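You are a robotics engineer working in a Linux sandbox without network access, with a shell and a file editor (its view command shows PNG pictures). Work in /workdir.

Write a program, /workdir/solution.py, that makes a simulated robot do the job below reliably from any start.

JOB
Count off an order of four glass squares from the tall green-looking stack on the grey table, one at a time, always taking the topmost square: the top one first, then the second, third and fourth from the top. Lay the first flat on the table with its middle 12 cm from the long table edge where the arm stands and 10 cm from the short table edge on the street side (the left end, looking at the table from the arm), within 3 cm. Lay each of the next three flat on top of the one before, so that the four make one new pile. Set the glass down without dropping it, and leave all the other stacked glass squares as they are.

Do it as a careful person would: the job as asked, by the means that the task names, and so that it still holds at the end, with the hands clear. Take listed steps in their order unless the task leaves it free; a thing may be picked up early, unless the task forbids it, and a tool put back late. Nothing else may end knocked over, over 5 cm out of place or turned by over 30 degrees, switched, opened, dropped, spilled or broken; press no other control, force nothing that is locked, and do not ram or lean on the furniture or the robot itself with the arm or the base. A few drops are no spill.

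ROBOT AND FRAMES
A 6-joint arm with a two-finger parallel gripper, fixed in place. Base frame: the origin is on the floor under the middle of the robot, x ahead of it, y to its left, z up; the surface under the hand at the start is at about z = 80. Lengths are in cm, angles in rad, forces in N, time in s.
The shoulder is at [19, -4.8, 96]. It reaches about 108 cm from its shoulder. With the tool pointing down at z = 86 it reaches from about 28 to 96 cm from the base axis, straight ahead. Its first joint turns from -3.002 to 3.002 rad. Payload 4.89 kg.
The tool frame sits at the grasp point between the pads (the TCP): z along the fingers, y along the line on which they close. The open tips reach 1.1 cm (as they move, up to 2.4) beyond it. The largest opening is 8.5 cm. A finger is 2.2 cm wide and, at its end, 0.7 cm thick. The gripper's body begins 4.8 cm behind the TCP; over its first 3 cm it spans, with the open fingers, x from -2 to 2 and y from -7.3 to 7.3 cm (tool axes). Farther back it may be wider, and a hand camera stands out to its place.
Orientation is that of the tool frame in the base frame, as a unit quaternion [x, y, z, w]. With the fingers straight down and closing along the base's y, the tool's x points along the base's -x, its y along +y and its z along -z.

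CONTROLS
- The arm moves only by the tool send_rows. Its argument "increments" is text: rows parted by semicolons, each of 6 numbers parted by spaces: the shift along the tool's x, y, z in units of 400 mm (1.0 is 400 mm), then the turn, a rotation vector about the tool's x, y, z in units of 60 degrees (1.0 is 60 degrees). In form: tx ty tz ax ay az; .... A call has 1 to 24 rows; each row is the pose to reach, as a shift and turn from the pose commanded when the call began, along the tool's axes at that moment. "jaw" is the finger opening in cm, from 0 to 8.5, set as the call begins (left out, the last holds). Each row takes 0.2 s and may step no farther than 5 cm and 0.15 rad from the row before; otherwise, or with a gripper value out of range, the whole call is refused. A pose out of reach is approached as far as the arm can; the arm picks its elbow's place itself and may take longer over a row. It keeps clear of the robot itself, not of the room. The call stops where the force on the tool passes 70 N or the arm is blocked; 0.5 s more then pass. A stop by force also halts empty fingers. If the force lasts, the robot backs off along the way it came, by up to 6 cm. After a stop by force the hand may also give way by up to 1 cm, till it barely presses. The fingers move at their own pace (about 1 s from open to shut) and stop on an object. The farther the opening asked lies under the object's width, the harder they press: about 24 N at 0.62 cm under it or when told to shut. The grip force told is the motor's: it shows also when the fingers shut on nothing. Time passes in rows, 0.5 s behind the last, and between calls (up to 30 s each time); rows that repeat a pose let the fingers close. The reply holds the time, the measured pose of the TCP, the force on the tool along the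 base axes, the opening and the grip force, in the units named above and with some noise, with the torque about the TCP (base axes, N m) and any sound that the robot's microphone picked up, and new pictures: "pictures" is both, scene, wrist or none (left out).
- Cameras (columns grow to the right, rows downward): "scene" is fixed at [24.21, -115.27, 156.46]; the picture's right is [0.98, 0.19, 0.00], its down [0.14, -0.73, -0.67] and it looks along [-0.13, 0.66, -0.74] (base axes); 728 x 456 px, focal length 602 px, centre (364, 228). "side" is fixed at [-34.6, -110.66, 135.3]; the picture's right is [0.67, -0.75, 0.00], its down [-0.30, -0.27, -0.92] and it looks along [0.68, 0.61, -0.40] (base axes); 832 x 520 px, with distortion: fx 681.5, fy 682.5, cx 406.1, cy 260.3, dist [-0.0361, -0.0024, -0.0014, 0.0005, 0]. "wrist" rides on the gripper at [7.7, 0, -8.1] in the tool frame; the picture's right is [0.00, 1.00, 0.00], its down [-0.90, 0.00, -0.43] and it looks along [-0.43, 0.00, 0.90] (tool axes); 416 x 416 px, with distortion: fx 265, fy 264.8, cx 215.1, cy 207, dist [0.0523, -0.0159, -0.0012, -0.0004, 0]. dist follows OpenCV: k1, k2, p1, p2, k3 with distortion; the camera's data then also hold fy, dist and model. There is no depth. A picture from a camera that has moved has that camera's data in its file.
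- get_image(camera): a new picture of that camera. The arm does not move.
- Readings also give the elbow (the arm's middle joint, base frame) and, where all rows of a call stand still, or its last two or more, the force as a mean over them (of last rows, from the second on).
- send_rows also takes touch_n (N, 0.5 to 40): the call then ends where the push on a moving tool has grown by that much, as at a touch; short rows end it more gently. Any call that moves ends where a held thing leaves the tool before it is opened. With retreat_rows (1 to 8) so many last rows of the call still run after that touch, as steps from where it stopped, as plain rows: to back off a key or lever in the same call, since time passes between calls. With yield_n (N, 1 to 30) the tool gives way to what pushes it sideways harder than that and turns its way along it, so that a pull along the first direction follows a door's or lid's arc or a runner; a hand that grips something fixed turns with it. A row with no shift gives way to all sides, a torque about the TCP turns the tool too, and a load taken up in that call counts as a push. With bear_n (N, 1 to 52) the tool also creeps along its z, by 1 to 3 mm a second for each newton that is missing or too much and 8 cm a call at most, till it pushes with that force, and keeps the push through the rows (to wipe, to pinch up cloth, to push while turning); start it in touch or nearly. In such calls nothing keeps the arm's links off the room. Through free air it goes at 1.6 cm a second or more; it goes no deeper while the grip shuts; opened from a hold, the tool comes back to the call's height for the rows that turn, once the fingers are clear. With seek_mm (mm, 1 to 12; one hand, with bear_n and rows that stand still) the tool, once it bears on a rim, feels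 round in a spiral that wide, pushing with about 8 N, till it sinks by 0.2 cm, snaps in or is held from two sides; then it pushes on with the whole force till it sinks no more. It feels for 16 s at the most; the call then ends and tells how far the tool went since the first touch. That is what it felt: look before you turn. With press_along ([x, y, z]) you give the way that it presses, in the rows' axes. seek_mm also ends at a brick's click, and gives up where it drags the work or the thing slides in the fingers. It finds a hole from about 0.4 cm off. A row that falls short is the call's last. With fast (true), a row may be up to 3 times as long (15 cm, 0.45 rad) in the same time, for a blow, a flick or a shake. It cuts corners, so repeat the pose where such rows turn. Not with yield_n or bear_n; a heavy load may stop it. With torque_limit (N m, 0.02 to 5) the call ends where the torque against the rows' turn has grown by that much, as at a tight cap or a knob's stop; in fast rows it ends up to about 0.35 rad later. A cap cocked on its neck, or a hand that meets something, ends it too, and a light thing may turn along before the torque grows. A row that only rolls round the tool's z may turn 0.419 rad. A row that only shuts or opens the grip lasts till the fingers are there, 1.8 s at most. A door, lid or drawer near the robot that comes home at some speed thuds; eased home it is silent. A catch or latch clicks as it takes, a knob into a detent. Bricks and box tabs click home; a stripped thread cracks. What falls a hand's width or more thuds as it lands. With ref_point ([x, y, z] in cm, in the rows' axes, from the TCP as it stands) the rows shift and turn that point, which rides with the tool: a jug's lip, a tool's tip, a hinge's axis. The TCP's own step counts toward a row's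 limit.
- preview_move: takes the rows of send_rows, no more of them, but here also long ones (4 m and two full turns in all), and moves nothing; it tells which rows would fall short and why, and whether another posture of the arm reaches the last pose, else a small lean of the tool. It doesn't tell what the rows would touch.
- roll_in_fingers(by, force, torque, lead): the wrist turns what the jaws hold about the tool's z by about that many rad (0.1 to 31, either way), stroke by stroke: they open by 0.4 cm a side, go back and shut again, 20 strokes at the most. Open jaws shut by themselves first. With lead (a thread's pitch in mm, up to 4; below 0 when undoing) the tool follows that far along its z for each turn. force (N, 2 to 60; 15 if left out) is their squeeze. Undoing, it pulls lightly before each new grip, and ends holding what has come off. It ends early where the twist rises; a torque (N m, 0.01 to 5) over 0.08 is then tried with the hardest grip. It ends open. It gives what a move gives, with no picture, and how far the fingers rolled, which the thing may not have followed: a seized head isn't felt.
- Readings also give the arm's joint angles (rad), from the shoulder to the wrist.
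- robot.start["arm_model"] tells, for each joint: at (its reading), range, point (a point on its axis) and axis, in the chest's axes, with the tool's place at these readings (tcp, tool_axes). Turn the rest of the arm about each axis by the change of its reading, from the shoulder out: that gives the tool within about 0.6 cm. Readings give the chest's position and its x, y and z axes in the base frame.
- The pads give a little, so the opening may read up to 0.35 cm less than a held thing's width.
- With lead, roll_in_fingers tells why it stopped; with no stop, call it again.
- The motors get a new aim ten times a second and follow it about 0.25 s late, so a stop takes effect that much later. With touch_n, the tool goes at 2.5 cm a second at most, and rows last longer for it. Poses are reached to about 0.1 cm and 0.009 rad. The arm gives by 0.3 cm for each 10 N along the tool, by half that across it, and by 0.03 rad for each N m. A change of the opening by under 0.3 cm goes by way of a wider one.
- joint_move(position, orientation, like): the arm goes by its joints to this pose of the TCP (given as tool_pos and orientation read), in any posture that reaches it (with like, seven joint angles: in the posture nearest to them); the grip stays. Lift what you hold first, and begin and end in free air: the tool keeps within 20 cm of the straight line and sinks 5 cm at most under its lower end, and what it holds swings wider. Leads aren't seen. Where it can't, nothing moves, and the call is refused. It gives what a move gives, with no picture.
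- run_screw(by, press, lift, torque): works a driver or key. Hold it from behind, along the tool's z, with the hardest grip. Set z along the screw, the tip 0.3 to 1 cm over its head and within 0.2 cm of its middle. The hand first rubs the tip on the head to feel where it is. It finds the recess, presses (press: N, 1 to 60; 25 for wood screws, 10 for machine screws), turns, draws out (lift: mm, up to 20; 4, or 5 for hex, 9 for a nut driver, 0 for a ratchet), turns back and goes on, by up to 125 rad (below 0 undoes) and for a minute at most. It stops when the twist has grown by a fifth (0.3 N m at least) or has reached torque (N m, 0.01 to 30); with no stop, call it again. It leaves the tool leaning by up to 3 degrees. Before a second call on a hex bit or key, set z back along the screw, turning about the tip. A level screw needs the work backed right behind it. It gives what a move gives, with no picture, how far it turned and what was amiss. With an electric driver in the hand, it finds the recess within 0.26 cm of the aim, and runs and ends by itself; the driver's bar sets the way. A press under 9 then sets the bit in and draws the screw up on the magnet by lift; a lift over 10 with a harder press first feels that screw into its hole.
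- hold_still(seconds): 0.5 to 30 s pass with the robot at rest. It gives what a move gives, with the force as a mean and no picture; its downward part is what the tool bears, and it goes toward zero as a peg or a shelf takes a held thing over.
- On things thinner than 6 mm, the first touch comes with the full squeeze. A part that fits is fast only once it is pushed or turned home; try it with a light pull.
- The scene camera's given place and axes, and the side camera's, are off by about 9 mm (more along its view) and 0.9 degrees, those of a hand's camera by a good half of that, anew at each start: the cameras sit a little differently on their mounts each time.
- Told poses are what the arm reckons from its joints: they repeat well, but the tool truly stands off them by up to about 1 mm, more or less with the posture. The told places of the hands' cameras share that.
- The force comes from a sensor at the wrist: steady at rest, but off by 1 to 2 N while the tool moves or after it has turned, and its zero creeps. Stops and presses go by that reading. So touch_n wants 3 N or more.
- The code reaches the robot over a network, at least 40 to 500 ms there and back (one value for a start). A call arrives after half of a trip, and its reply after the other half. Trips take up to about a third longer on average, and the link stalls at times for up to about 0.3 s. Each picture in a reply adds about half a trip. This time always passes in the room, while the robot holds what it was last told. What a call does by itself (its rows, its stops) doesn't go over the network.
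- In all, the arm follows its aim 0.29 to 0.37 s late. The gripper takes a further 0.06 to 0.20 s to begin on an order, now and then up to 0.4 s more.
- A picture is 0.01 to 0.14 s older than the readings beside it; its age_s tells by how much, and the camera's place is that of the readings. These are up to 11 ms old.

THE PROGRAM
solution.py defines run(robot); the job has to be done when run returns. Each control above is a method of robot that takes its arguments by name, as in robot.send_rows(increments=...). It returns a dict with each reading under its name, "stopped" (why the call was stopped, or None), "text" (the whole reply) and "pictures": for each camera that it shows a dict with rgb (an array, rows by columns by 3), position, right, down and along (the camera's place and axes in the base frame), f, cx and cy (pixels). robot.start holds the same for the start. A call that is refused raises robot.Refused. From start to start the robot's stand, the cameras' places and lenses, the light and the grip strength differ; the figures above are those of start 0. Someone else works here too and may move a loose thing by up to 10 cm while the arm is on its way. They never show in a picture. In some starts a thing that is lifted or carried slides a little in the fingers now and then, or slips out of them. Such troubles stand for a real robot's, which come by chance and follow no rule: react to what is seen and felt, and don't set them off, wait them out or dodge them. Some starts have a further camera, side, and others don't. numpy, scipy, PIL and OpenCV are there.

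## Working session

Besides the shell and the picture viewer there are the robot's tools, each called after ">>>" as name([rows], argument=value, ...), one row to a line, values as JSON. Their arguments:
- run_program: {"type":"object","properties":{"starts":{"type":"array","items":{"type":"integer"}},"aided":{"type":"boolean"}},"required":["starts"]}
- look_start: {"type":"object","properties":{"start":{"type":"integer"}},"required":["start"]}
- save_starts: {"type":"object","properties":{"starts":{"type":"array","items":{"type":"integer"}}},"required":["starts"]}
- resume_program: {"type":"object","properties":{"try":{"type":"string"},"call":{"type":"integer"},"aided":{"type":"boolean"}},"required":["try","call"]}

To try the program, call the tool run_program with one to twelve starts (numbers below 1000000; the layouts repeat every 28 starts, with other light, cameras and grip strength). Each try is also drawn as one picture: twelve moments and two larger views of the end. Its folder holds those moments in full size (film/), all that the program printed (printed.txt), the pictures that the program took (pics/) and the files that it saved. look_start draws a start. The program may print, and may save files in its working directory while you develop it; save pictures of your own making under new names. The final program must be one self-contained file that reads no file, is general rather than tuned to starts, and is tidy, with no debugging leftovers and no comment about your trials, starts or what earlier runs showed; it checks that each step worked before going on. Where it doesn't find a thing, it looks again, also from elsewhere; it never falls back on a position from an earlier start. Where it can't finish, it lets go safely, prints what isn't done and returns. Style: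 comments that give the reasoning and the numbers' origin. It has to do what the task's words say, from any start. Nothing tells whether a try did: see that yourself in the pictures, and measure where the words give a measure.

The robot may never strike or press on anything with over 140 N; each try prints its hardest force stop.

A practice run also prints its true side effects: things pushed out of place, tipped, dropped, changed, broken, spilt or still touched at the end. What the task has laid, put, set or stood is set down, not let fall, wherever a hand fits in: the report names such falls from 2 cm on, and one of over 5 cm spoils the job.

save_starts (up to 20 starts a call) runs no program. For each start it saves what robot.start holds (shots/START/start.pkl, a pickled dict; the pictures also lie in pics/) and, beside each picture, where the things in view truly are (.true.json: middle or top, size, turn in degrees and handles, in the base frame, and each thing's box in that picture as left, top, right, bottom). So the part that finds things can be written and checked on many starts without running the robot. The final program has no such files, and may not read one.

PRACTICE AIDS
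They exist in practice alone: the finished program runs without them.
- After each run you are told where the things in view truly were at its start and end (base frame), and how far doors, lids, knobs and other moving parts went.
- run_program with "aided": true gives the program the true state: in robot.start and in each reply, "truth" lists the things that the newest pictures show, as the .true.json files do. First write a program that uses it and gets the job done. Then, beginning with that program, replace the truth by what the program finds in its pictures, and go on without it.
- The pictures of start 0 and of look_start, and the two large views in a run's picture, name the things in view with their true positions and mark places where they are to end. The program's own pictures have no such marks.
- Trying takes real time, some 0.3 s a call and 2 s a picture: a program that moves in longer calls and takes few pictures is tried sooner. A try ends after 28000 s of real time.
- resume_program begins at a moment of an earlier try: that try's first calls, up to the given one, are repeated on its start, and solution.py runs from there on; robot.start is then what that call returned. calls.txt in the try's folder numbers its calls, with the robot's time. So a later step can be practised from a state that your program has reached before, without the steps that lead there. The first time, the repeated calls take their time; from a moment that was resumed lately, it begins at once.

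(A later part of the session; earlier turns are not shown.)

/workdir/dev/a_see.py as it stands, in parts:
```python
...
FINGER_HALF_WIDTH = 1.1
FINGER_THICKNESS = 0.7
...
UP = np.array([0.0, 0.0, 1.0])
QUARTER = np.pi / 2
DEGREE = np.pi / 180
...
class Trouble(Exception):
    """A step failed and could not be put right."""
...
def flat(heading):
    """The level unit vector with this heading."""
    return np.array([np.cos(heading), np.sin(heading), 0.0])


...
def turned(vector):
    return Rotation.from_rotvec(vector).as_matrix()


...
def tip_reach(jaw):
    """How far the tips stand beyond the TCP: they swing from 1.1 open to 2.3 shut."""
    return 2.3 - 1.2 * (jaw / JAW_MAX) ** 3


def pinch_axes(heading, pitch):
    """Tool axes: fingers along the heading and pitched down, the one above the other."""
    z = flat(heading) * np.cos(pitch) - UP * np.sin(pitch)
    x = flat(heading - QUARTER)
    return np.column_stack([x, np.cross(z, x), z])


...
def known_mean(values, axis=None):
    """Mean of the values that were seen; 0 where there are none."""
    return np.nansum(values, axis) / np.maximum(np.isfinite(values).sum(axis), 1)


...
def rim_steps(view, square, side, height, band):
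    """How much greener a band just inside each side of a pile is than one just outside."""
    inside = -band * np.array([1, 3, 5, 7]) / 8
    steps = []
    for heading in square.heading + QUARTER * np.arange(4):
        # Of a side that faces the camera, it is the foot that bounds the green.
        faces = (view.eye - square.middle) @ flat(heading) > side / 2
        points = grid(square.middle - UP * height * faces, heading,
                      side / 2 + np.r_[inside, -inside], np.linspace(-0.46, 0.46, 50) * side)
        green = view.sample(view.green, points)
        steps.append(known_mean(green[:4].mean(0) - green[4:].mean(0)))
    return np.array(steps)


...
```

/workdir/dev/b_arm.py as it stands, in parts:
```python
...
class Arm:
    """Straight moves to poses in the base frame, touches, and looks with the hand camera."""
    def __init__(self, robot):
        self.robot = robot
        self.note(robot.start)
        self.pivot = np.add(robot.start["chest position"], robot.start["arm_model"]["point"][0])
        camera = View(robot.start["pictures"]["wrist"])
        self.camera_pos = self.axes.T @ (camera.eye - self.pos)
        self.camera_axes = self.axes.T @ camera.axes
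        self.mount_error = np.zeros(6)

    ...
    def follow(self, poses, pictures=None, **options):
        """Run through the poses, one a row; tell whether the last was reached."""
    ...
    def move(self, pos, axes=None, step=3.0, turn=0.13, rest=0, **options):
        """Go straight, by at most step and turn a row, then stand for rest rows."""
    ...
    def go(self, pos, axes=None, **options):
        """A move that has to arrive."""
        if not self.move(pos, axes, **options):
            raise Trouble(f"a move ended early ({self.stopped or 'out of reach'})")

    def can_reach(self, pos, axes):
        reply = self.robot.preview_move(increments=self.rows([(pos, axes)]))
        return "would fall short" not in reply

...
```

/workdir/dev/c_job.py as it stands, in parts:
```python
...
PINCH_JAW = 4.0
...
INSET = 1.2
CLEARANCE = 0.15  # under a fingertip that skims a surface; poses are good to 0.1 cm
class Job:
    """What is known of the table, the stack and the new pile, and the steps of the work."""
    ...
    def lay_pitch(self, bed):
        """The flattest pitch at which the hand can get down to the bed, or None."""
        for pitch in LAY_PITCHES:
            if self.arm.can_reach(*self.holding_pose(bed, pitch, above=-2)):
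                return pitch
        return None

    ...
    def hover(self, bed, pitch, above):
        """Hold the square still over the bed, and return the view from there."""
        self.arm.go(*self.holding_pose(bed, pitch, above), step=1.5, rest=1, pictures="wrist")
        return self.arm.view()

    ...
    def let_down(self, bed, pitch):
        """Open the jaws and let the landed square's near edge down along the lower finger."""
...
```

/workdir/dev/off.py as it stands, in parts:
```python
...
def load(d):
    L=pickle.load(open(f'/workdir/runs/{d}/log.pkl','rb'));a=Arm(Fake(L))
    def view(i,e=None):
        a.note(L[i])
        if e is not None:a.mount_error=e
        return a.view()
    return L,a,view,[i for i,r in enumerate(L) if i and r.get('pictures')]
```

```bash
cd /workdir && cat dev/c_job.py
```

```text
# ---------------------------------------------------------------- the job

# Drawing out. Two fingertips well apart keep the square from turning. The hand is as
# steep as the arm's reach allows, since slanting fingers also press the glass down.
RAKE_JAW = 5.0
RAKE_PITCH = 65 * DEGREE
RAKE_EDGE = np.array([FINGER_HALF_WIDTH, 0, tip_reach(RAKE_JAW)])
RAKE_DEPTH = 0.28  # a good half of the 0.5 cm rim, so the next square is missed
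OVERHANG = 3.2  # room for the bite, and 2 cm short of where the square would tip

# Pinching. The slight pitch keeps the arm's wrist, which hangs 15 cm low, off the table.
PINCH_JAW = 4.0
PINCH_PITCH = 5 * DEGREE
TIP_GAP = 0.8  # left between the lower fingertip and the uneven side of the stack

# Laying. The flattest pitch is taken at which the wrist clears the robot's stand. On a
# finger at RAMP_PITCH the glass neither clings to the pad nor runs off by itself.
LAY_PITCHES = np.array([28, 33, 38, 42]) * DEGREE
RAMP_PITCH = 42 * DEGREE
# The far edge slides up to 1 cm on while the near one is let down. It lands that much
# inside, for past the rim of the square beneath it would run off and the glass fall.
INSET = 1.2
CLEARANCE = 0.15  # under a fingertip that skims a surface; poses are good to 0.1 cm


class Job:
    """What is known of the table, the stack and the new pile, and the steps of the work."""

    def __init__(self, robot):
        self.robot = robot
        self.arm = Arm(robot)
        self.table = TABLE_GUESS
        self.side = SIDE_GUESS
        self.widths = []  # every measurement of the side so far
        self.thickness = None
        self.away = None  # heading across the table, away from the arm
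        self.corner = None
        self.goal = None
        self.stack = None
        self.pile = None
        self.grip = None  # the held square's middle (tool x, z) and its turn (about tool y)
        self.laid = 0
        self.tints = {0: 0.0}  # the pile's tint, in layers, at each count of squares

    def work(self):
        self.survey()
        while self.laid < ORDER:
            self.bring_one()
            self.stack = Square(self.stack.middle - UP * self.thickness, self.stack.heading)
            self.check_pile(self.laid + 1)
            self.laid += 1
        self.arm.go(self.arm.pos + UP * 15)

    def bring_one(self):
        """Move the topmost square to the pile, taking it anew if it ends back on the stack."""
        for _ in range(4):
            try:
                top = self.take_top()
                if self.carry_and_lay():
                    return
                # It takes a free hand to seek a pile that was moved and to slide it home.
                self.put_back(top)
                if self.pile:
                    self.check_pile(self.laid)
            except Slipped:
                print(f"Square {self.laid + 1} slipped out of the fingers.")
                self.clear_hand()
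                _, overhang, _ = self.look_at_stack()
                if overhang < OVERHANG / 2:
                    return  # it came down elsewhere, and the check of the pile looks for it
        raise Trouble("the square could not be brought onto the pile")

    # ---- finding things

    def places_to_search(self):
        """Where the fixed cameras show the stack; after that, all round the arm."""
        for name, picture in self.robot.start["pictures"].items():
            foot = None if name == "wrist" else spot_stack(View(picture), self.table,
                                                           self.arm.pivot)
            if foot is not None:
                yield foot
        scene = View(self.robot.start["pictures"]["scene"])
        watched = heading_of(scene.on_plane(scene.lens[:2, 2], self.table)[0] - self.arm.pivot)
        for turn in np.array([0, -25, 25, -50, 50]) * DEGREE:
            yield at_height(self.arm.pivot + 80 * flat(watched + turn), self.table)

    def survey(self):
        """Calibrate the hand camera, and measure the table's corner and the stack."""
        arm = self.arm
        for place in self.places_to_search():
            outward = heading_of(place - arm.pivot)
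            arm.swing_toward(place)
            above = place - 18 * flat(outward)
            view = arm.look(above + UP * 44, above + 6 * flat(outward), outward + 125 * DEGREE)
            foot = spot_stack(view, self.table, arm.pivot)
            if foot is not None and self.measure_round(foot, view):
                break
        else:
            raise Trouble("the stack and the table's corner were not found")
        self.goal = (self.corner + FROM_LONG_EDGE * flat(self.away)
                     - FROM_SHORT_EDGE * flat(self.away + QUARTER))
        # The fingertips will skim the table, which takes its height by touch.
        axes, tip = pinch_axes(self.away, QUARTER), RAKE_EDGE * UP
        arm.go(self.goal + UP * 4 - axes @ tip, axes, jaw=RAKE_JAW)
        height = arm.touch_height(self.goal, axes, tip, doubt=0.8)
        if height is None:
            raise Trouble("the table was not felt where it was seen")
        self.table = self.goal[2] = self.corner[2] = height

    def measure_round(self, foot, first_view):
        """Look over the table between the stack and the arm; tell whether all was found."""
        arm = self.arm
        outward = heading_of(foot - arm.pivot)
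        frame = turned(UP * outward)
        # Eye and aim as (outward, left, up) from the stack's foot, and the fingers' side.
        # Calibration needs views that differ in roll, in slant and in height.
        plan = [((-32, -8, 46), (-28, 4, 0), 80),
                ((-40, 18, 42), (-26, 8, 0), 10),
                ((-32, -16, 30), (-22, 6, 0), 75),
                ((-26, 6, 26), (-26, 6, 0), 90)]
        views = [first_view] + [
            arm.look(foot + frame @ eye, foot + frame @ aim, outward + fingers * DEGREE)
            for eye, aim, fingers in plan]
        calibration = calibrate(views, foot - 18 * flat(outward))
        if calibration is None:
            return False
        arm.mount_error, self.table = calibration
        foot = at_height(foot, self.table)
        corner = find_corner(views, foot, outward)
        # The two low views show too little of the stack. Its top comes out best with a
        # view from above added.
        stack = corner and fit_stack(views[:3], foot, corner[1])
        if stack:
            (self.corner, self.away), (self.stack, _) = corner, stack
            stack = fit_stack(views[:3] + [self.view_of_stack(22)], foot, self.away)
        if stack:
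            self.stack, self.side = stack
        return bool(stack)

    def view_of_stack(self, height):
        """Straight down, where the glass mirrors no daylight.

        From the near left, the rims show against bare table, and clear of the fingers.
        """
        over = self.stack.middle - 3.5 * flat(self.away) + 2 * flat(self.away + QUARTER)
        fingers = self.away + 145 * DEGREE
        arm = self.arm
        if arm.pos[2] < over[2] + 6:
            arm.go(at_height(arm.pos, over[2] + 9), step=4.0)
        return arm.look(over + UP * height, over + 2 * flat(fingers), fingers)

    def look_at_stack(self):
        """The topmost square, how far it overhangs, and how many layers overhang."""
        for height in (22, 22, 32, 22):
            view = self.view_of_stack(height)
            body = find_square(view, self.stack, self.side, 0, radius=12)
            if body is None:
                continue
            moved = apart(body.middle, self.stack.middle)
            self.stack = Square(body.middle, nearest_side(body.heading, self.away))
            top = self.measure_top(view) if moved < 2 else None
            if top:
                return top
        raise Trouble("the top of the stack was not made out")

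    def measure_top(self, view):
        middle, heading = self.stack
        half = self.side / 2
        left, right = (border(view, middle, heading + np.pi, half - 1, half + 5, stretch)
                       for stretch in ((-4, -2), (2, 4)))
        if left is None or right is None:
            return None
        reach = (left + right) / 2
        rim = middle - reach * flat(heading)
        heading += np.arctan2(left - right, 6)
        left, right = (border(view, rim + 1.2 * flat(heading), heading + turn,
                              half - 1.5, half + 1.5, (-0.6, 0.6)) for turn in (QUARTER, -QUARTER))
        blur = 0.06  # a border is seen about this far outside the glass
        if left is None or right is None or abs(left + right - 2 * blur - self.side) > 0.6:
            return None
        self.widths.append(left + right - 2 * blur)
        self.side = np.median(self.widths)
        top = Square(rim + (self.side / 2 + blur) * flat(heading)
                     + (left - right) / 2 * flat(heading + QUARTER), heading)
        return top, reach - self.side / 2, layers_in(view, rim, heading, (0.5, 2), (-2, -0.5), 3)

    # ---- taking the topmost square

    def take_top(self):
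        """Draw out the topmost square and lift it; return where it lay drawn out."""
        depth, home = RAKE_DEPTH, self.stack.middle
        for _ in range(8):
            top, overhang, layers = self.look_at_stack()
            if overhang < 0.5:
                home = top.middle
            if overhang < OVERHANG - 0.7:
                self.draw_out(top, OVERHANG - overhang, depth)
            elif layers > 1.6:
                self.push_back(top, home)
                depth -= 0.08
            elif self.pinch(top, min(overhang, OVERHANG) - TIP_GAP):
                return top
        raise Trouble("the topmost square could not be taken by itself")

    def draw_out(self, top, distance, depth):
        """Hook the far rim of the topmost square and slide it toward the arm."""
        arm = self.arm
        ahead = flat(self.stack.heading)
        axes = rake_axes(self.stack.heading, RAKE_PITCH)
        offset = axes @ RAKE_EDGE
        rim = top.middle + self.side / 2 * ahead
        # The stack may lean, so its height is felt close to the rim.
        spot = rim - 2.5 * ahead
        arm.go(spot + UP * 7 - offset, axes, jaw=RAKE_JAW)
        arm.go(spot + UP * 2.5 - offset, axes)
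        height = arm.touch_height(spot, axes, RAKE_EDGE, doubt=1.2)
        # If the glass is not felt as it was seen, the hand leaves for another look.
        if height is not None:
            self.stack = Square(at_height(self.stack.middle, height), self.stack.heading)
            behind = at_height(rim + 0.9 * ahead, height - depth) - offset
            arm.go(behind + UP * (depth + 0.6), axes, step=1.0)
            if arm.move(behind, axes, step=0.15, touch_n=4):
                if abs(arm.pos[2] - behind[2]) > 0.05:
                    arm.go(behind, axes)
                # The squares below creep for as long as they are dragged at, so the stroke
                # is brisk (from 10 cm a second, glass stops in 1.5 mm), and it rises a hair.
                arm.go(behind - (distance + 0.8) * ahead + UP * 0.05, axes, step=2.1)
        arm.go(arm.pos + UP * 7, axes, step=2.0)

    def push_back(self, top, home):
        """Push the squares that came out together back to where they lay."""
        arm = self.arm
        ahead = flat(self.stack.heading)
        axes = pinch_axes(self.stack.heading, PINCH_PITCH)
        # The shut tips are 1.2 cm high together: they meet the upper two or three rims.
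        offset = axes @ [0, 0, tip_reach(0)] + self.side / 2 * ahead + UP * 0.5
        if self.come_before(top.middle - offset, self.stack.heading, jaw=0):
            arm.move(at_height(home, top.middle[2]) - offset, axes, step=0.5, touch_n=5)
        self.back_away(self.stack.heading)

    def come_before(self, pos, heading, jaw):
        """Come down 4 cm short of this pinching position; tell whether the way was free."""
        arm = self.arm
        arm.go(pos - 7 * flat(heading) + UP * 6, pinch_axes(heading, 25 * DEGREE), jaw=jaw)
        return arm.move(pos - 4 * flat(heading), pinch_axes(heading, PINCH_PITCH), touch_n=6)

    def back_away(self, heading):
        arm = self.arm
        arm.go(arm.pos - 5 * flat(heading), step=1.0)
        arm.go(arm.pos - 2 * flat(heading) + UP * 10, pinch_axes(heading, 25 * DEGREE))

    def pinch(self, top, bite):
        """Pinch the overhanging rim and lift; tell whether just one square came up."""
        arm = self.arm
        axes = pinch_axes(top.heading, PINCH_PITCH)
        self.grip = np.array([0, tip_reach(0) - bite + self.side / 2, 0])
        # The fingers aim at the far edge, so that shutting only tilts the square up on it.
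        far_edge = top.middle + self.side / 2 * flat(top.heading) - UP * 0.1
        pos = far_edge - axes[:, 2] * (self.grip[1] + self.side / 2)
        if (self.come_before(pos, top.heading, PINCH_JAW)
                and arm.move(pos, axes, step=0.4, touch_n=4)):
            arm.move(pos, axes, rest=3, jaw=0)
            # One square is 0.5 cm thick.
            if arm.holding() and arm.width < 0.75:
                self.thickness = arm.width + 0.02  # the pads give by that much
                arm.go(pos + UP * 1.5, axes, step=0.5)
                return True
            arm.move(pos, axes, rest=3, jaw=PINCH_JAW)
        self.back_away(top.heading)
        return False

    # ---- laying it down

    def holding_pose(self, bed, pitch, above):
        """The tool pose that has the held square's far edge this high above the bed's."""
        glass = pinch_axes(bed.heading, pitch)
        axes = glass @ turned([0, -self.grip[2], 0])
        far_edge = bed.middle + (self.side / 2 - INSET) * flat(bed.heading) + UP * above
        middle = far_edge - glass @ [0, self.thickness / 2, self.side / 2]
        return middle - axes @ [self.grip[0], 0, self.grip[1]], axes

    def lay_pitch(self, bed):
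        """The flattest pitch at which the hand can get down to the bed, or None."""
        for pitch in LAY_PITCHES:
            if self.arm.can_reach(*self.holding_pose(bed, pitch, above=-2)):
                return pitch
        return None

    def carry_and_lay(self):
        """Bring the held square over the pile and lay it; tell whether it found its bed."""
        arm = self.arm
        arm.go(arm.pos - (self.side + 1) * flat(self.stack.heading), step=1.5)
        sure = self.pile is None
        # From these heights, one picture shows the held square and the pile side by side.
        for above in (3.5, 3.5, 3.5, 2.5, 3.5, 2.5):
            bed = self.pile or Square(self.goal, self.away)
            pitch = self.lay_pitch(bed)
            if pitch is None:
                break
            view = self.hover(bed, pitch, above)
            if not sure and not self.pile_in_place(view):
                pile = self.find_pile(self.hover(bed, 70 * DEGREE, above=15), bed.middle, self.laid)
                if pile is None:
                    break
                self.pile, sure = pile, apart(pile.middle, bed.middle) < INSET / 2
            elif not self.has_slid(view) and self.land(bed, pitch):
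                self.let_down(bed, pitch)
                return True
        return False

    def put_back(self, top):
        """Lay the held square on the stack again, where it lay drawn out."""
        arm = self.arm
        ahead = flat(top.heading)
        bed = Square(top.middle + INSET * ahead - UP * self.thickness, top.heading)
        pos, axes = self.holding_pose(bed, PINCH_PITCH, above=1.5)
        arm.go(pos - (self.side + 1) * ahead, axes, step=1.5)
        arm.go(pos, axes, step=1.0, touch_n=5)
        if not any(self.land(bed, PINCH_PITCH) for _ in range(3)):
            raise Trouble("the held square was not felt to land on the stack")
        arm.move(arm.pos, axes, rest=4, jaw=PINCH_JAW)
        self.back_away(top.heading)

    def hover(self, bed, pitch, above):
        """Hold the square still over the bed, and return the view from there."""
        self.arm.go(*self.holding_pose(bed, pitch, above), step=1.5, rest=1, pictures="wrist")
        return self.arm.view()

    def has_slid(self, view):
        """Tell whether the square has shifted in the fingers, and if so, note its new grip."""
        seen = fit_held(view, self.arm.pos, self.arm.axes, self.grip, self.side, self.thickness)
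        # Under 0.5 cm, the pinch itself tells the grip better than the picture does.
        if seen is None or np.linalg.norm((seen - self.grip) * [1, 1, self.side / 2]) < 0.5:
            return False
        self.grip = seen
        return True

    def pile_in_place(self, view):
        pile = settle_square(view, self.pile, self.side, self.laid * self.thickness)
        return pile is not None and apart(pile.middle, self.pile.middle) < INSET / 2

    def land(self, bed, pitch):
        """Lower the square till its far edge touches; tell whether it did at the height due."""
        arm = self.arm
        arm.go(*self.holding_pose(bed, pitch, above=1), step=0.7)
        due = arm.pos[2] - 1
        return arm.feel_down(2) and abs(arm.pos[2] - due) < 0.9 * self.thickness

    def let_down(self, bed, pitch):
        """Open the jaws and let the landed square's near edge down along the lower finger."""
        arm = self.arm
        ahead = flat(bed.heading)
        # The hand rises as the jaws part, so that the lower finger sinks only a little.
        arm.move(arm.pos - arm.axes[:, 1] * 1.2, step=0.4, jaw=PINCH_JAW)

        # The square now hinges on its far edge, and its near edge lies on the lower pad.
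        hinge = bed.middle + (self.side / 2 - INSET) * ahead
        tip = np.array([0, PINCH_JAW / 2, tip_reach(PINCH_JAW)])
        x, z, turn = self.grip
        unturn = turned([0, -turn, 0])
        # Where the fingertip is from the middle of that edge: along it, and under the glass.
        aside, _, under = unturn @ [-x, 0, tip[2] - z] + [0, 0, self.side / 2]

        def bearing(height, slope):
            frame = pinch_axes(bed.heading, slope)
            near_edge = hinge - np.sqrt(self.side ** 2 - height ** 2) * ahead + UP * height
            return near_edge + frame @ ([aside, 0, under] - unturn @ tip), frame @ unturn

        high = (arm.pos + arm.axes @ (tip - [0, 0, under]) - hinge)[2]
        low = (CLEARANCE + FINGER_THICKNESS * np.cos(RAMP_PITCH)
               + (under + FINGER_HALF_WIDTH * abs(np.sin(turn))) * np.sin(RAMP_PITCH))
        # The finger steepens into a ramp only at the bottom, where sliding does no harm.
        poses = [bearing(height, pitch) for height in np.linspace(high, low, 13)]
        poses += [bearing(low, slope) for slope in np.linspace(pitch, RAMP_PITCH, 8)]
        if not arm.follow(poses):
            raise Trouble("the square's near edge could not be let down")
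        pos, axes = poses[-1]
        arm.go(pos - (under + 1) * ahead, axes, step=0.15)
        arm.go(arm.pos - ahead + UP * 7, axes, step=2.0)

    # ---- checking the pile

    def table_only(self, view):
        """Hide the stack and the floor: against red tiles, the table's edge looks like glass."""
        rows, columns = np.indices(view.free.shape)
        spots = view.on_plane(np.dstack([columns, rows]), self.table) - self.corner
        margin = np.minimum(spots @ flat(self.away), spots @ flat(self.away - QUARTER))
        view.free *= margin.reshape(rows.shape) > 0.7
        wide = (-self.side / 2 - 1, self.side / 2 + 1)
        block = box(wide, wide, (self.table - self.stack.middle[2], 0))
        view.hide(self.stack.middle + block @ turned(UP * self.stack.heading).T)
        return view

    def find_pile(self, view, near, count):
        """The pile of count squares, sought farther round a point than it may have been moved."""
        height = count * self.thickness
        guess = Square(at_height(near, self.table + height), self.away)
        pile = find_square(self.table_only(view), guess, self.side, height, radius=13)
        return pile and Square(pile.middle, nearest_side(pile.heading, self.away))

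    def look_at_pile(self, count):
        """A view from straight above the pile, whose place is noted anew."""
        ahead, left = flat(self.away), flat(self.away + QUARTER)
        over, height = at_height(self.pile.middle if self.pile else self.goal, self.table), 24
        for elsewhere in (0, 10 * ahead, -10 * left, 10 * (ahead - left), 0, 0):
            view = self.arm.look(over + UP * height, over + 3 * left, heading_of(left))
            pile = self.find_pile(view, over, count)
            if pile is None:
                over, height = self.goal + elsewhere, 38
            elif apart(pile.middle, over) > 3:
                over = at_height(pile.middle, self.table)
            else:
                self.pile = pile
                return view
        raise Trouble("the laid glass was not seen")

    def check_pile(self, count):
        """See that count squares lie flush on one another at the goal; nudge them if not."""
        half = self.side / 2
        for nudges_left in range(6, -1, -1):
            view = self.look_at_pile(count)
            middle, heading = self.pile
            sides = heading + QUARTER * np.arange(4)
            # A square adds 0.7 to 1.2 layers of tint; the lowest, hard on the table, 0.45.
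            layers = max(layers_in(view, middle, h, (-3, 3), (half + 1, half + 3), 3)
                         for h in sides)
            if not 0.3 < layers - self.tints[count - 1] < 1.6:
                raise Trouble("the pile does not show one more layer of glass")
            glass = glass_round(view, self.pile, self.side) - self.goal
            proud = [(glass @ flat(h)).max() - half for h in sides]
            worst = int(np.argmax(proud))
            # Borders are measured to about 0.2 cm, so 0.6 cm is a real step in the pile.
            if proud[worst] < 0.6 or not nudges_left:
                break
            out = flat(sides[worst])
            rim = middle + ((self.goal - middle) @ out + half + proud[worst]) * out
            self.shove(rim, heading_of(-out), proud[worst])
        if proud[worst] > PLACE_TOLERANCE / 2:
            raise Trouble("the pile could not be squared up at its place")
        self.tints[count] = layers

    def shove(self, rim, heading, distance):
        """Push glass on the table along the heading, from this point of its rim."""
        arm = self.arm
        # Either narrow side of the fingers may push: take the roll that suits the wrist.
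        roll = self.away - QUARTER / 2
        roll += (heading + np.pi - roll) % np.pi - QUARTER
        axes = pinch_axes(roll, QUARTER)
        touching = at_height(rim - FINGER_HALF_WIDTH * flat(heading),
                             self.table + CLEARANCE + RAKE_EDGE[2])
        behind = touching - 1.2 * flat(heading)
        arm.go(behind + UP * 8, axes, jaw=RAKE_JAW)
        if arm.move(behind, axes, step=0.3, touch_n=4):
            arm.move(touching + distance * flat(heading), axes, step=0.4, touch_n=15)
            arm.go(arm.pos - 0.6 * flat(heading), axes)
        arm.go(arm.pos + UP * 8, axes)

    # ---- getting clear

    def clear_hand(self):
        """Slanting fingers may be under glass, so they back out before they rise."""
        arm = self.arm
        arm.move(arm.pos - 4 * at_height(arm.axes[:, 2], 0), step=0.5, touch_n=6)
        arm.move(arm.pos + UP * 12, touch_n=6)

    def let_go(self):
        """Lay a square that is still held on the bare table, and take the hand clear."""
        arm = self.arm
        if arm.holding():
            between = (self.stack.middle + (self.pile.middle if self.pile else self.goal)) / 2
            spot = between + (self.side + 2) * flat(self.away - QUARTER)
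            bed = Square(at_height(spot, self.table), self.away)
            arm.go(at_height(arm.pos, max(arm.pos[2], self.table + 15)), step=1.5)
            pitch = self.lay_pitch(bed) or RAMP_PITCH
            self.hover(bed, pitch, above=5)
            self.land(bed, pitch)
            self.let_down(bed, pitch)
        self.clear_hand()


def run(robot):
    job = Job(robot)
    try:
        job.work()
    except Exception as trouble:  # whatever went wrong, no glass may stay in the hand
        print(f"Not done: only {job.laid} of {ORDER} squares are laid and checked; {trouble}.")
        try:
            job.let_go()
        except (Trouble, robot.Refused) as further:
            print(f"The hand could not be cleared either; {further}.")
    else:
        print(f"{ORDER} squares lie in one pile, "
              f"{apart(job.pile.middle, job.goal):.1f} cm from the place asked.")
```

```bash
cd /workdir && cat dev/y_fault.py dev/z_log.py dev/scan.py
```

```text
_K={np.float64(78.18): 'moved', np.float64(-28.71): 'moved2', np.float64(-7.28): 'moved3', np.float64(70.46): 'moved4'}
_run0=run
def run(robot):
    global ORDER,spot_stack
    sc=_K[round(robot.start['pictures']['scene']['position'][0],2)];print('SCENARIO',sc);ORDER=2;n=[0]
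    P,C,D,LD,H=Job.pinch,Job.check_pile,Job.draw_out,Job.land,Job.hover
    if sc=='skew':
        def pinch(s,top,bite):
            g=1 if s.laid else -1;h=top.heading+g*.2;rim=top.middle-(s.side/2+.35)*flat(top.heading)+1.2*flat(top.heading+QUARTER)
            return P(s,Square(rim+s.side/2*flat(h),h),bite)
        Job.pinch=pinch
    if 'moved' in sc:
        if sc=='moved2': ORDER=3
        def check(s,c):
            if c!=ORDER-1: return C(s,c)
            g=s.goal;d=np.array(dict(moved=[-7,-6,0],moved2=[2.5,-9,0],moved3=[-8,4,0],moved4=[3,6,0])[sc]);s.goal=g+d;C(s,c);s.goal=g;s.pile=Square(s.pile.middle-d,s.pile.heading)
        Job.check_pile=check
    if sc=='twist':
        def land(s,b,p):
            n[0]+=1
            if n[0]==2:
                b=Square(b.middle+[-1.5,1.5,0],b.heading+.45);s.hover(b,p,3);LD(s,b,p);Job.let_down(s,b,p);s.let_down=lambda *a:None;return True
            return LD(s,b,p)
        Job.land=land
    if sc=='deep':
        ORDER=1
        def draw(s,top,dist,depth):
            n[0]+=1;return D(s,top,dist,.78 if n[0]==1 else depth)
        Job.draw_out=draw
    if sc=='giveup':
        def land(s,b,p):
            n[0]+=1
            if n[0]==2: raise Trouble('test')
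            return LD(s,b,p)
        Job.land=land
    if sc in('slip1','slip2'):
        def land(s,b,p):
            n[0]+=1
            if n[0]==int(sc[-1]):
                a=s.arm;a.go(*s.holding_pose(Square(b.middle+[-2,2.5,0],b.heading+.25),42*DEGREE,.3));a.move(a.pos,rest=3,jaw=1.5);a.move(a.pos-3*a.axes[:,2]);a.move(a.pos,rest=3,jaw=0);raise Slipped('test')
            return LD(s,b,p)
        Job.land=land
    if sc=='blind':
        ORDER=1;S=spot_stack
        def spot_stack(v,t,b): return S(v,t,b) if v.grey.shape[0]==v.grey.shape[1] else None
        def pinch(s,top,bite):
            n[0]+=1;r=P(s,top,bite)
            if n[0]==1:
                a=s.arm;a.go(a.pos-1.5*UP);a.move(a.pos,rest=3,jaw=3);a.move(a.pos-3*a.axes[:,2]);a.move(a.pos,rest=3,jaw=0);raise Slipped('test')
            return r
        Job.pinch=pinch
    _run0(robot)


# ---- development trace (not part of the final file)
import pickle as _pk
_run=run
def run(robot):
    np.set_printoptions(precision=2,suppress=True,linewidth=200,legacy='1.25')
    log=[robot.start];out=open('trace.txt','w')
    class W:
        def __getattr__(s,n):
            f=getattr(robot,n)
            if n in('start','Refused'): return f
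            def g(**k):
                r=f(**k);log.append(r)
                if 'tool_pos' in r: print('   #%d'%(len(log)-1),r['time_s'],r['tool_pos'],'F',r['contact_force'],'w',r['grip_width'],{a:b for a,b in k.items() if a!='increments'},(r['stopped'] or '')[:70],'SHORT' if 'out of reach' in r['text'] else '',[l for l in r['text'].split('\n') if 'sound' in l or 'hear' in l or 'thud' in l] or '',file=out)
                else: print('   #%d'%(len(log)-1),n,r['text'][:150],file=out)
                return r
            return g
    def show(v):
        if isinstance(v,(float,np.floating)): return '%.2f'%v
        if isinstance(v,tuple): return '('+', '.join(map(show,v))+')'
        return '' if isinstance(v,(View,Job,Arm,list)) or np.ndim(v)>1 else str(v)
    def wrap(f,n):
        def g(*a,**k):
            r=f(*a,**k);print(n,show(a),'->',show(r),file=out,flush=True);return r
        return g
    for n in 'calibrate find_corner fit_stack fit_held layers_in settle_square'.split(): globals()[n]=wrap(globals()[n],n)
    for n in 'look_at_stack draw_out push_back pinch put_back lay_pitch land let_down has_slid find_pile shove check_pile pile_in_place'.split(): setattr(Job,n,wrap(getattr(Job,n),n))
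    Arm.touch_height=wrap(Arm.touch_height,'touch_height')
    try: _run(W())
    finally: _pk.dump(log,open('log.pkl','wb'));out.close()
import sys,glob,re,pickle,numpy as np
for d in sorted(glob.glob(f'/workdir/runs/{sys.argv[1]}_start*')):
    T=open(d+'/trace.txt').read().split('\n');nums=lambda s:[float(x) for x in re.findall(r'-?\d+\.?\d*',s)]
    held=[]
    for l in T:
        if l.startswith('fit_held'):
            a,b=l.split('->');held.append('None' if 'None' in b else '%.1f/%.1f/%.2f'%tuple(np.array(nums(b))-nums(a)[3:6]))
    sh=['%.1f@%.1f'%(nums(l)[4],nums(l)[3]) for l in T if l.startswith('shove')]
    lay=[nums(l.split('->')[1])[0] for l in T if l.startswith('layers_in') and '(-3, 3)' in l]
    pit=[round(np.degrees(nums(l.split('->')[1])[0])) for l in T if l.startswith('lay_pitch')]
    odd=[l[:150] for l in T if ('stopped' in l and "'touch_n': 3" not in l) or 'SHORT' in l or "['" in l]
    L=pickle.load(open(d+'/log.pkl','rb'));txt=set()
    for r in L[1:]:
        for l in r['text'].split('\n'): txt.add(re.sub(r'[-\d.]+','#',l)[:50])
    print(d.split('/')[-1],'held',held,'shove',sh,'layers',lay,'pitch',pit,'pip',sum('False' in l for l in T if l.startswith('pile_in')),'draws',sum(l.startswith('draw_out') for l in T),'Fmax %.1f'%max(np.linalg.norm(r['contact_force']) for r in L if 'contact_force' in r),'grip',max(r.get('finger_force',0) for r in L))
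    for o in odd: print('     ',o)
    if len(sys.argv)>2: print(txt);break
```

```bash
cd /workdir && ls runs | tail -12 && cat dev/show.py dev/off.py dev/t9.py && tail -42 runs/016_start39/trace.txt | cut -c1-200; grep -n "find_corner\|calibrate" runs/016_start39/trace.txt
```

```text
014_start37
015_start3
015_start31
015_start32
015_start33
015_start36
015_start37
015_start38
016_start31
016_start36
016_start38
016_start39
exec(open('/workdir/dev/off.py').read())
from PIL import Image
ims=[]
for spec in sys.argv[1:]:
    d,i=spec.split(':');L,a,view,I=load(d);i=int(i);v=view(i)
    rgb=np.asarray(L[i]['pictures']['wrist']['rgb'],np.uint8)
    g=np.clip((v.green+0.08)/0.45,0,1); g=cv2.applyColorMap((g*255).astype(np.uint8),cv2.COLORMAP_TURBO)[...,::-1].copy();g[v.free==0]//=2
    ims.append(np.vstack([rgb,g]))
im=Image.fromarray(np.hstack(ims));im.resize((im.width*3//4,im.height*3//4)).save('/workdir/dev/o.png')
import sys,pickle,time,json,glob
exec(''.join(open(f'/workdir/dev/{n}.py').read() for n in('a_see','b_arm','c_job')))
np.set_printoptions(precision=2,suppress=True,linewidth=220,legacy='1.25')
class Fake:
    def __init__(s,L): s.start=L[0]
def load(d):
    L=pickle.load(open(f'/workdir/runs/{d}/log.pkl','rb'));a=Arm(Fake(L))
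    def view(i,e=None):
        a.note(L[i])
        if e is not None:a.mount_error=e
        return a.view()
    return L,a,view,[i for i,r in enumerate(L) if i and r.get('pictures')]
exec(open('/workdir/dev/off.py').read())
import re
from multiprocessing import Pool
nums=lambda s:[float(x) for x in re.findall(r'-?\d+\.?\d*',s)]
def one(d):
    d=d.split('/')[-1];T=open(f'/workdir/runs/{d}/trace.txt').read().split('\n')
    L,a,view,I=load(d);c=[l for l in T if l.startswith('calibrate')][-1];k=T.index(c);last=int(nums(T[k-1])[0])
    e,z=calibrate([view(i) for i in I if i<=last][-5:],np.array(nums(c)[:3]))
    J=Job(Fake(L));J.table=z;q=nums([l for l in T if l.startswith('find_corner')][-1].split('->')[1]);J.corner,J.away=np.array(q[:3]),q[3]
    q=nums([l for l in T if l.startswith('fit_stack')][-1].split('->')[1]);J.stack=Square(np.array(q[:3]),q[3])
    held=[];jut=[];i=None
    for l in T:
        if "'pictures'" in l: i=int(nums(l)[0])
        if l.startswith('settle') and 'None' not in l: sq=nums(l.split('->')[1]);side=nums(l)[4]
        if l.startswith('fit_held'):
            n=nums(l);v=view(i,e);r=fit_held(v,a.pos,a.axes,np.array(n[3:6]),n[6],n[7]);held.append(None if r is None else round(np.linalg.norm((r-n[3:6])*[1,1,5.4]),2))
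        if l.startswith('check_pile'):
            v=J.table_only(view(i,e));S=Square(np.array(sq[:3]),sq[3]);G=glass_round(v,S,side)-S.middle
            jut.append(round(max((G@flat(S.heading+h*QUARTER)).max()-side/2 for h in range(4)),1))
    return d,held,jut
with Pool(8) as p: R=p.map(one,sorted(glob.glob('/workdir/runs/'+sys.argv[1]+'_start*')))
for d,h,j in R: print(d[-4:],*h,'|',*j,end=' ;; ')
   #48 123.4 [28.47, -63.96, 82.22] F [0.1, 0.0, 0.2] w 5.03 {'touch_n': 4}   
   #49 127.5 [28.31, -57.4, 82.2] F [-0.1, -1.3, 0.4] w 5.03 {'touch_n': 15}   
   #50 128.4 [28.28, -57.98, 82.16] F [0.0, 0.0, -0.3] w 5.03 {}   
   #51 129.7 [28.3, -57.94, 90.17] F [-0.2, -0.1, -0.5] w 5.03 {}   
shove (, [ 28.4  -61.69  80.49], 1.58, 5.43) -> None
   #52 133.4 [33.09, -56.21, 93.77] F [5.5, 1.0, 1.7] w 8.51 {'jaw': 8.5, 'pictures': 'wrist'}   
settle_square (, ([ 28.26 -51.03  80.49], -1.56), 10.85, 0.50) -> ([ 28.25 -50.9   80.49], -1.55)
find_pile (, , [ 28.35 -56.28  79.99], 1) -> ([ 28.25 -50.9   80.49], -1.55)
   #53 135.1 [33.01, -50.89, 93.82] F [5.7, 0.9, 1.8] w 8.51 {'jaw': 8.5, 'pictures': 'wrist'}   
settle_square (, ([ 28.2  -51.05  80.49], -1.56), 10.85, 0.50) -> ([ 28.27 -51.01  80.49], -1.55)
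find_pile (, , [ 28.25 -50.9   79.99], 1) -> ([ 28.27 -51.01  80.49], -1.55)
layers_in (, [ 28.27 -51.01  80.49], -1.55, (-3, 3), (6.43, 8.43), 3) -> 0.56
layers_in (, [ 28.27 -51.01  80.49], 0.02, (-3, 3), (6.43, 8.43), 3) -> 0.58
layers_in (, [ 28.27 -51.01  80.49], 1.59, (-3, 3), (6.43, 8.43), 3) -> 0.62
layers_in (, [ 28.27 -51.01  80.49], 3.16, (-3, 3), (6.43, 8.43), 3) -> 0.54
   #54 137.1 [20.53, -51.07, 90.17] F [6.4, 0.2, 3.3] w 5.03 {'jaw': 5.0}   
   #55 142.6 [20.56, -51.15, 83.09] F [-0.1, 0.0, 0.3] w 5.03 {'touch_n': 4}   
   #56 143.9 [20.55, -51.14, 82.15] F [-0.1, 0.1, -0.2] w 5.03 {'touch_n': 4}   
   #57 146.9 [24.98, -51.04, 82.25] F [-1.2, -0.2, -0.2] w 5.03 {'touch_n': 15}   
   #58 147.9 [24.33, -51.08, 82.24] F [0.4, -0.3, -0.4] w 5.03 {}   
   #59 149.2 [24.4, -51.03, 90.21] F [-0.2, -0.1, -0.7] w 5.03 {}   
shove (, [ 22.86 -51.11  80.49], 0.02, 3.22) -> None
   #60 150.9 [33.04, -50.94, 93.81] F [-0.6, 0.5, -1.7] w 8.51 {'jaw': 8.5, 'pictures': 'wrist'}   
settle_square (, ([ 31.62 -50.93  80.49], -1.56), 10.85, 0.50) -> None
find_pile (, , [ 28.27 -51.01  79.99], 1) -> None
   #61 153.0 [35.77, -50.77, 107.52] F [-0.6, 0.4, -2.2] w 8.51 {'jaw': 8.5, 'pictures': 'wrist'}   
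settle_square (, ([ 31.45 -50.95  80.49], -1.56), 10.85, 0.50) -> None
find_pile (, , [ 31.51 -50.8   79.99], 1) -> None
   #62 154.9 [35.93, -60.84, 107.55] F [-0.7, 1.0, -1.7] w 8.51 {'jaw': 8.5, 'pictures': 'wrist'}   
settle_square (, ([ 31.45 -50.95  80.49], -1.56), 10.85, 0.50) -> None
find_pile (, , [ 31.58 -60.8   79.99], 1) -> None
   #63 157.0 [25.79, -50.82, 107.58] F [-0.3, 0.7, -1.8] w 8.51 {'jaw': 8.5, 'pictures': 'wrist'}   
settle_square (, ([ 31.45 -50.95  80.49], -1.56), 10.85, 0.50) -> None
find_pile (, , [ 21.51 -50.88  79.99], 1) -> None
   #64 158.9 [25.82, -60.78, 107.59] F [-0.5, 0.9, -2.0] w 8.51 {'jaw': 8.5, 'pictures': 'wrist'}   
settle_square (, ([ 31.61 -55.21  80.49], -1.51), 10.85, 0.50) -> None
find_pile (, , [ 21.58 -60.88  79.99], 1) -> None
   #65 161.0 [35.86, -50.82, 107.6] F [-0.7, 0.7, -1.4] w 8.51 {'jaw': 8.5, 'pictures': 'wrist'}   
settle_square (, ([ 31.45 -50.95  80.49], -1.56), 10.85, 0.50) -> None
find_pile (, , [ 31.51 -50.8   79.99], 1) -> None
   #66 162.5 [37.24, -50.81, 107.55] F [-0.1, -0.1, 0.0] w 8.51 {'touch_n': 6}   
   #67 168.0 [37.27, -50.75, 119.5] F [0.3, 0.3, -0.2] w 8.51 {'touch_n': 6}   
7:calibrate (, [ 23.33 -72.55  80.  ]) -> ([-0.02 -0.16  0.42 -0.   -0.01  0.  ], 79.94)
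8:find_corner (, [ 27.51 -90.06  79.94], -1.34) -> ([ 38.41 -44.72  79.94], -1.56)
```

```bash
cd /workdir && tail -22 runs/016_start38/trace.txt | cut -c1-220
```

```text
   #84 214.3 [23.97, -47.6, 90.24] F [0.3, -1.2, -1.5] w 0.47 {'pictures': 'wrist'}   
settle_square (, ([ 23.8  -52.52  80.51], -1.60), 10.91, 0.49) -> None
pile_in_place (, ) -> False
   #85 217.9 [23.76, -53.21, 106.07] F [0.5, -1.3, -1.8] w 0.47 {'pictures': 'wrist'}   
settle_square (, ([ 15.72 -48.53  80.51], -1.58), 10.91, 0.49) -> ([ 15.82 -48.51  80.51], -1.59)
find_pile (, , [ 23.8  -52.52  80.51], 1) -> ([ 15.82 -48.51  80.51], -1.59)
   #86 preview_move would fall short: row 1 (row 1: the arm would meet the robot's body; short by 0.7 cm and 0.017 rad; no clear posture reaches the last pose from here; 
   #87 preview_move every row is in reach
lay_pitch (, ([ 15.82 -48.51  80.51], -1.59)) -> 0.58
   #88 222.3 [15.85, -43.56, 90.25] F [0.9, -0.6, -1.5] w 0.47 {'pictures': 'wrist'}   
settle_square (, ([ 15.82 -48.51  80.51], -1.59), 10.91, 0.49) -> ([ 15.8  -48.51  80.51], -1.59)
pile_in_place (, ) -> True
fit_held (, [ 15.85 -43.56  90.25], , [0.   5.66 0.  ], 10.91, 0.49) -> [-0.08  5.79 -0.01]
has_slid (, ) -> False
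   #89 224.0 [15.94, -43.64, 87.76] F [0.7, -0.6, -1.2] w 0.47 {}   
   #90 229.2 [16.0, -43.58, 86.72] F [-0.3, -1.1, -0.2] w 0.47 {'touch_n': 3} stopped in row 23: the force on the tool changed by as much as was ask  
land (, ([ 15.82 -48.51  80.51], -1.59), 0.58) -> True
   #91 230.8 [15.96, -44.29, 87.7] F [0.2, 0.7, -0.6] w 4.0 {'jaw': 4.0}   
   #92 235.9 [15.89, -43.17, 84.08] F [-0.1, 0.1, -0.6] w 4.0 {}   
   #93 240.7 [16.03, -40.66, 84.19] F [0.0, -0.6, -0.5] w 4.0 {}  SHORT 
   #94 241.7 [16.02, -40.67, 84.19] F [0.2, 0.2, -0.2] w 4.0 {'touch_n': 6}  SHORT 
   #95 242.7 [16.02, -40.67, 84.19] F [-0.2, 0.1, 0.2] w 4.0 {'touch_n': 6}  SHORT 
```

```bash
cd /workdir && python3 - <<'E'
import pickle
L=pickle.load(open('runs/016_start38/log.pkl','rb'))
for i in (86,93,95): print(i,L[i]['text'][:900]);print()
E
cat dev/kin.py; tail -14 runs/016_start38/calls.txt | cut -c1-140
```

```text
86 would fall short: row 1 (row 1: the arm would meet the robot's body; short by 0.7 cm and 0.017 rad; no clear posture reaches the last pose from here; it does with the tool turned by [-0.262, 0.0, 0.0] rad about the base axes)

93 time_s: 240.7
tool_pos: [16.03, -40.66, 84.19]
orientation: [0.008, 0.914, -0.406, -0.007]
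contact_force: [0.0, -0.6, -0.5]
moment: [0.01, 0.01, 0.0]
grip_width: 4.0
finger_force: 0.0
joint angles: [-1.703, 0.606, 0.0, 2.789, 4.229, 1.492, -1.651]
elbow: [3.5, -24.11, 130.9]
out of reach, approached as far as the arm can: row 20 (row 20: the arm would meet the robot's body; short by 0.3 cm and 0.0 rad)
joints allow a turn about the tool's z of: [4.538, -1.396]
chest position: [-0.01, 0.01, 96.0]
chest axes: [[1.0, 0.0, 0.0], [0.0, 1.0, 0.0], [0.0, 0.0, 1.0]]

95 time_s: 242.7
tool_pos: [16.02, -40.67, 84.19]
orientation: [0.008, 0.914, -0.406, -0.007]
contact_force: [-0.2, 0.1, 0.2]
moment: [0.01, -0.01, 0.03]
grip_width: 4.0
finger_force: 0.1
joint angles: [-1.703, 0.606, 0.0, 2.789, 4.227, 1.492, -1.651]
elbow: [3.5, -24.11, 130.9]
out of reach, approached as far as the arm can: row 1 (row 1: the arm would meet the robot's body; short by 3.0 cm and 0.0 rad)
joints allow a turn about the tool's z of: [4.538, -1.396]
chest position: [-0.01, 0.01, 96.0]
chest axes: [[1.0, 0.0, 0.0], [0.0, 1.0, 0.0], [0.0, 0.0, 1.0]]

import pickle,numpy as np
from scipy.spatial.transform import Rotation as Ro
from scipy.optimize import least_squares
M=pickle.load(open('/workdir/shots/0/start.pkl','rb'))['arm_model']
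at=np.array(M['at']);P=np.array(M['point'])+[0,0,96];A=np.array(M['axis']);rng=np.array(M['range'])
def fk(q):
    R=np.eye(3);t=np.zeros(3);pts=[];ax=[]
    for i in range(7):
        pts.append(R@P[i]+t);ax.append(R@A[i])
        r=Ro.from_rotvec(A[i]*(q[i]-at[i])).as_matrix()
        t=t+R@(P[i]-r@P[i]);R=R@r
    return R@(np.array(M['tcp'])+[0,0,96])+t,R@np.array(M['tool_axes']).T,np.array(pts),np.array(ax)
def ik(p,R,q0):
    def f(x):
        q=np.insert(x,2,0);a,b,_,_=fk(q)
        return np.r_[a-p,30*Ro.from_matrix(b@R.T).as_rotvec()]
    r=least_squares(f,np.delete(q0,2));return np.insert(r.x,2,0),np.abs(r.fun).max()
def ori(pitch,head=-90,s=1):
    # pitch: below horizontal
    p=np.radians(pitch);h=np.radians(head);d=np.array([np.cos(h),np.sin(h),0]);u=np.array([0,0,1.])
    z=d*np.cos(p)-u*np.sin(p);y=s*(d*np.sin(p)+u*np.cos(p));return np.c_[np.cross(y,z),y,z]
if __name__=='__main__':
  np.set_printoptions(precision=2,suppress=True,linewidth=200)
  for s in (1,-1):
   for dx,dy in ((-5,0),(0,-5),(0,5),(5,0)):
    q=at.copy();print('s',s,dx,dy)
    for n,p,pi in (('look',(26.6,-70,115),90),('hook',(26.6,-88.5,99.5),60),('mid',(26.6,-72,105),30),('pre',(26.6,-69,97.3),0),('grip',(26.6,-74,97.3),0),('lay',(29,-47,84),22),('ramp',(29,-48,85),50)):
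        q,e=ik(np.array(p)+[dx,dy,0],ori(pi,s=s),q);_,_,pts,ax=fk(q)
        print(n,q,round(e,2),'w1',pts[4],'w2',pts[5])
    if s==-1: break
82 210.8 s preview_move
83 210.9 s preview_move
84 214.3 s send_rows
85 217.9 s send_rows
86 218.3 s preview_move
87 218.5 s preview_move
88 222.3 s send_rows
89 224.0 s send_rows
90 229.2 s send_rows
91 230.8 s send_rows
92 235.9 s send_rows
93 240.7 s send_rows
94 241.7 s send_rows
95 242.7 s send_rows
```

```bash
cd /workdir && cat > dev/exp4.py <<'E'

def run(robot):
    arm=Arm(robot);tip=np.array([0,2,tip_reach(4)])
    for x in (16,24):
      for p in (28,35,42,50,58,66):
        ax=pinch_axes(-QUARTER,p*DEGREE);s=''
        for y in range(-46,-33):
            s+='o' if arm.can_reach(np.array([x,y,81.2])-ax@tip,ax) else '.'
        print(x,p,s)
E
cat dev/a_see.py dev/b_arm.py dev/exp4.py > solution.py; sed -i 's/camera = View(robot.start\["pictures"\]\["wrist"\])/camera = View(robot.get_image(camera="wrist")["pictures"]["wrist"])/; s/robot.start\["arm_model"\]\["point"\]\[0\]/0/' solution.py
```

```text
(no output)
```

>>> resume_program(try="016_start38", call=90, aided=true)

```text
start 38: the program ran to its end; ended at 258 s after 157 calls; force stops 0; side effects: stack is still touched; picture: runs/017_start38/film.png
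truly, at the start (base frame, cm): top square of the stack middle [21.6, -82.5, 97.3], turned -179.0 degrees; cutting table street corner top [21.0, -56.0, 80.0], turned 180.0 degrees; stacked glass square middle [21.5, -82.7, 96.8], turned -180.0 degrees; stacked glass square middle [21.7, -82.4, 96.3], turned -180.0 degrees; stacked glass square middle [21.6, -82.4, 95.8], turned 180.0 degrees
truly, at the end (base frame, cm): top square of the stack middle [15.8, -48.5, 80.2], turned 179.0 degrees; cutting table street corner top [21.0, -56.0, 80.0], turned 180.0 degrees; stacked glass square middle [15.9, -48.4, 83.6], turned 179.0 degrees; stacked glass square middle [21.6, -82.2, 96.4], turned -180.0 degrees; stacked glass square middle [21.5, -82.3, 95.9], turned 180.0 degrees; stacked glass square middle [21.6, -81.6, 83.6], turned -177.0 degrees; stacked glass square middle [21.6, -81.7, 84.1], turned -179.0 degrees; stacked glass square middle [21.8, -81.6, 83.1], turned -179.0 degrees; stacked glass square middle [21.6, -81.6, 82.6], turned -178.0 degrees; stacked glass square middle [21.6, -81.7, 82.2], turned -178.0 degrees; stacked glass square middle [21.5, -81.9, 89.0], turned -179.0 degrees; stacked glass square middle [21.5, -81.9, 89.9], turned -179.0 degrees; stacked glass square middle [21.6, -81.9, 90.4], turned -179.0 degrees; stacked glass square middle [21.4, -82.0, 89.4], turned -179.0 degrees; stacked glass square middle [21.7, -81.8, 81.7], turned -177.0 degrees; stacked glass square middle [21.7, -81.7, 80.7], turned -178.0 degrees
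16 28 oo...........
16 35 oooo.........
16 42 ooooo........
16 50 ooooooo......
16 58 ooooooooo....
16 66 ooooooooooo..
24 28 .............
24 35 ooooooooo....
24 42 ooooooooooo..
24 50 oooooooooooo.
24 58 ooooooooooooo
24 66 ooooooooooooo
```

```bash
cd /workdir && python3 - <<'E'
import re
p='dev/c_job.py';s=open(p).read()
old=s[s.index('    def let_down(self'):s.index('    # ---- checking the pile')]
new='''    def let_down(self, bed, pitch):
        """Open the jaws and let the landed square's near edge down along the lower finger."""
        arm = self.arm
        ahead = flat(bed.heading)
        # Let go, the square hinges on its far edge, and its near edge lies on the lower pad.
        hinge = bed.middle + (self.side / 2 - INSET) * ahead
        tip = np.array([0, PINCH_JAW / 2, tip_reach(PINCH_JAW)])
        x, z, turn = self.grip
        unturn = turned([0, -turn, 0])
        # Where the fingertip is from the middle of that edge: along it, and under the glass.
        aside, _, under = unturn @ [-x, 0, tip[2] - z] + [0, 0, self.side / 2]

        def bearing(height, slope):
            frame = pinch_axes(bed.heading, slope)
            near_edge = hinge - np.sqrt(self.side ** 2 - height ** 2) * ahead + UP * height
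            return near_edge + frame @ ([aside, 0, under] - unturn @ tip), frame @ unturn

        for ramp in RAMP_PITCHES:
            low = (CLEARANCE + FINGER_THICKNESS * np.cos(ramp)
                   + (under + FINGER_HALF_WIDTH * abs(np.sin(turn))) * np.sin(ramp))
            bottom, axes = bearing(low, ramp)
            drawn_clear = bottom - (under + 1) * ahead
            if arm.can_reach(drawn_clear - ahead, axes):
                break
        # The hand rises as the jaws part, so that the lower finger sinks only a little.
        arm.move(arm.pos - arm.axes[:, 1] * 1.2, step=0.4, jaw=PINCH_JAW)
        high = (arm.pos + arm.axes @ (tip - [0, 0, under]) - hinge)[2]
        # The finger steepens into a ramp only at the bottom, where sliding does no harm.
        poses = [bearing(height, pitch) for height in np.linspace(high, low, 13)]
        poses += [bearing(low, slope) for slope in np.linspace(pitch, ramp, 8)]
        if not arm.follow(poses):
            raise Trouble("the square's near edge could not be let down")
        arm.go(drawn_clear, axes, step=0.15)
        arm.go(arm.pos - ahead + UP * 7, axes, step=2.0)

'''
s=s.replace(old,new)
s=s.replace('''# Laying. The flattest pitch is taken at which the wrist clears the robot's stand. On a
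# finger at RAMP_PITCH the glass neither clings to the pad nor runs off by itself.
LAY_PITCHES = np.array([28, 33, 38, 42]) * DEGREE
RAMP_PITCH = 42 * DEGREE
''','''# Laying. Of each list, the flattest pitch is taken at which the wrist clears the robot's
# stand. On a finger at 42 degrees, glass neither clings to the pad nor runs off by itself.
LAY_PITCHES = np.array([28, 33, 38, 42]) * DEGREE
RAMP_PITCHES = np.array([42, 50, 58]) * DEGREE
''')
s=s.replace("self.lay_pitch(bed) or RAMP_PITCH","self.lay_pitch(bed) or LAY_PITCHES[-1]")
open(p,'w').write(s)
p='dev/a_see.py';s=open(p).read()
s=s.replace("known_mean(green[:4].mean(0) - green[4:].mean(0))","known_mean(green[:4] - green[4:])")
open(p,'w').write(s)
p='dev/y_fault.py';s=open(p).read()
s=s.replace("np.float64(78.18): 'moved', np.float64(-28.71): 'moved2'","np.float64(78.18): 'putback', np.float64(-28.71): 'putback'")
s=s.replace("    if sc=='twist':","""    if sc=='putback':
        LP=Job.lay_pitch
        def lp(s,b):
            if s.laid==1 and not n[0]:
                n[0]=1;s.hover(b,LP(s,b),3.5);s.hover(b,70*DEGREE,15);return None
            return LP(s,b)
        Job.lay_pitch=lp
    if sc=='twist':""")
open(p,'w').write(s)
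E
grep -n "RAMP_PITCH" dev/c_job.py; cat dev/a_see.py dev/b_arm.py dev/c_job.py dev/y_fault.py dev/z_log.py > solution.py; python3 -c "import ast;ast.parse(open('solution.py').read())"
```

```text
21:RAMP_PITCHES = np.array([42, 50, 58]) * DEGREE
368:        for ramp in RAMP_PITCHES:
```

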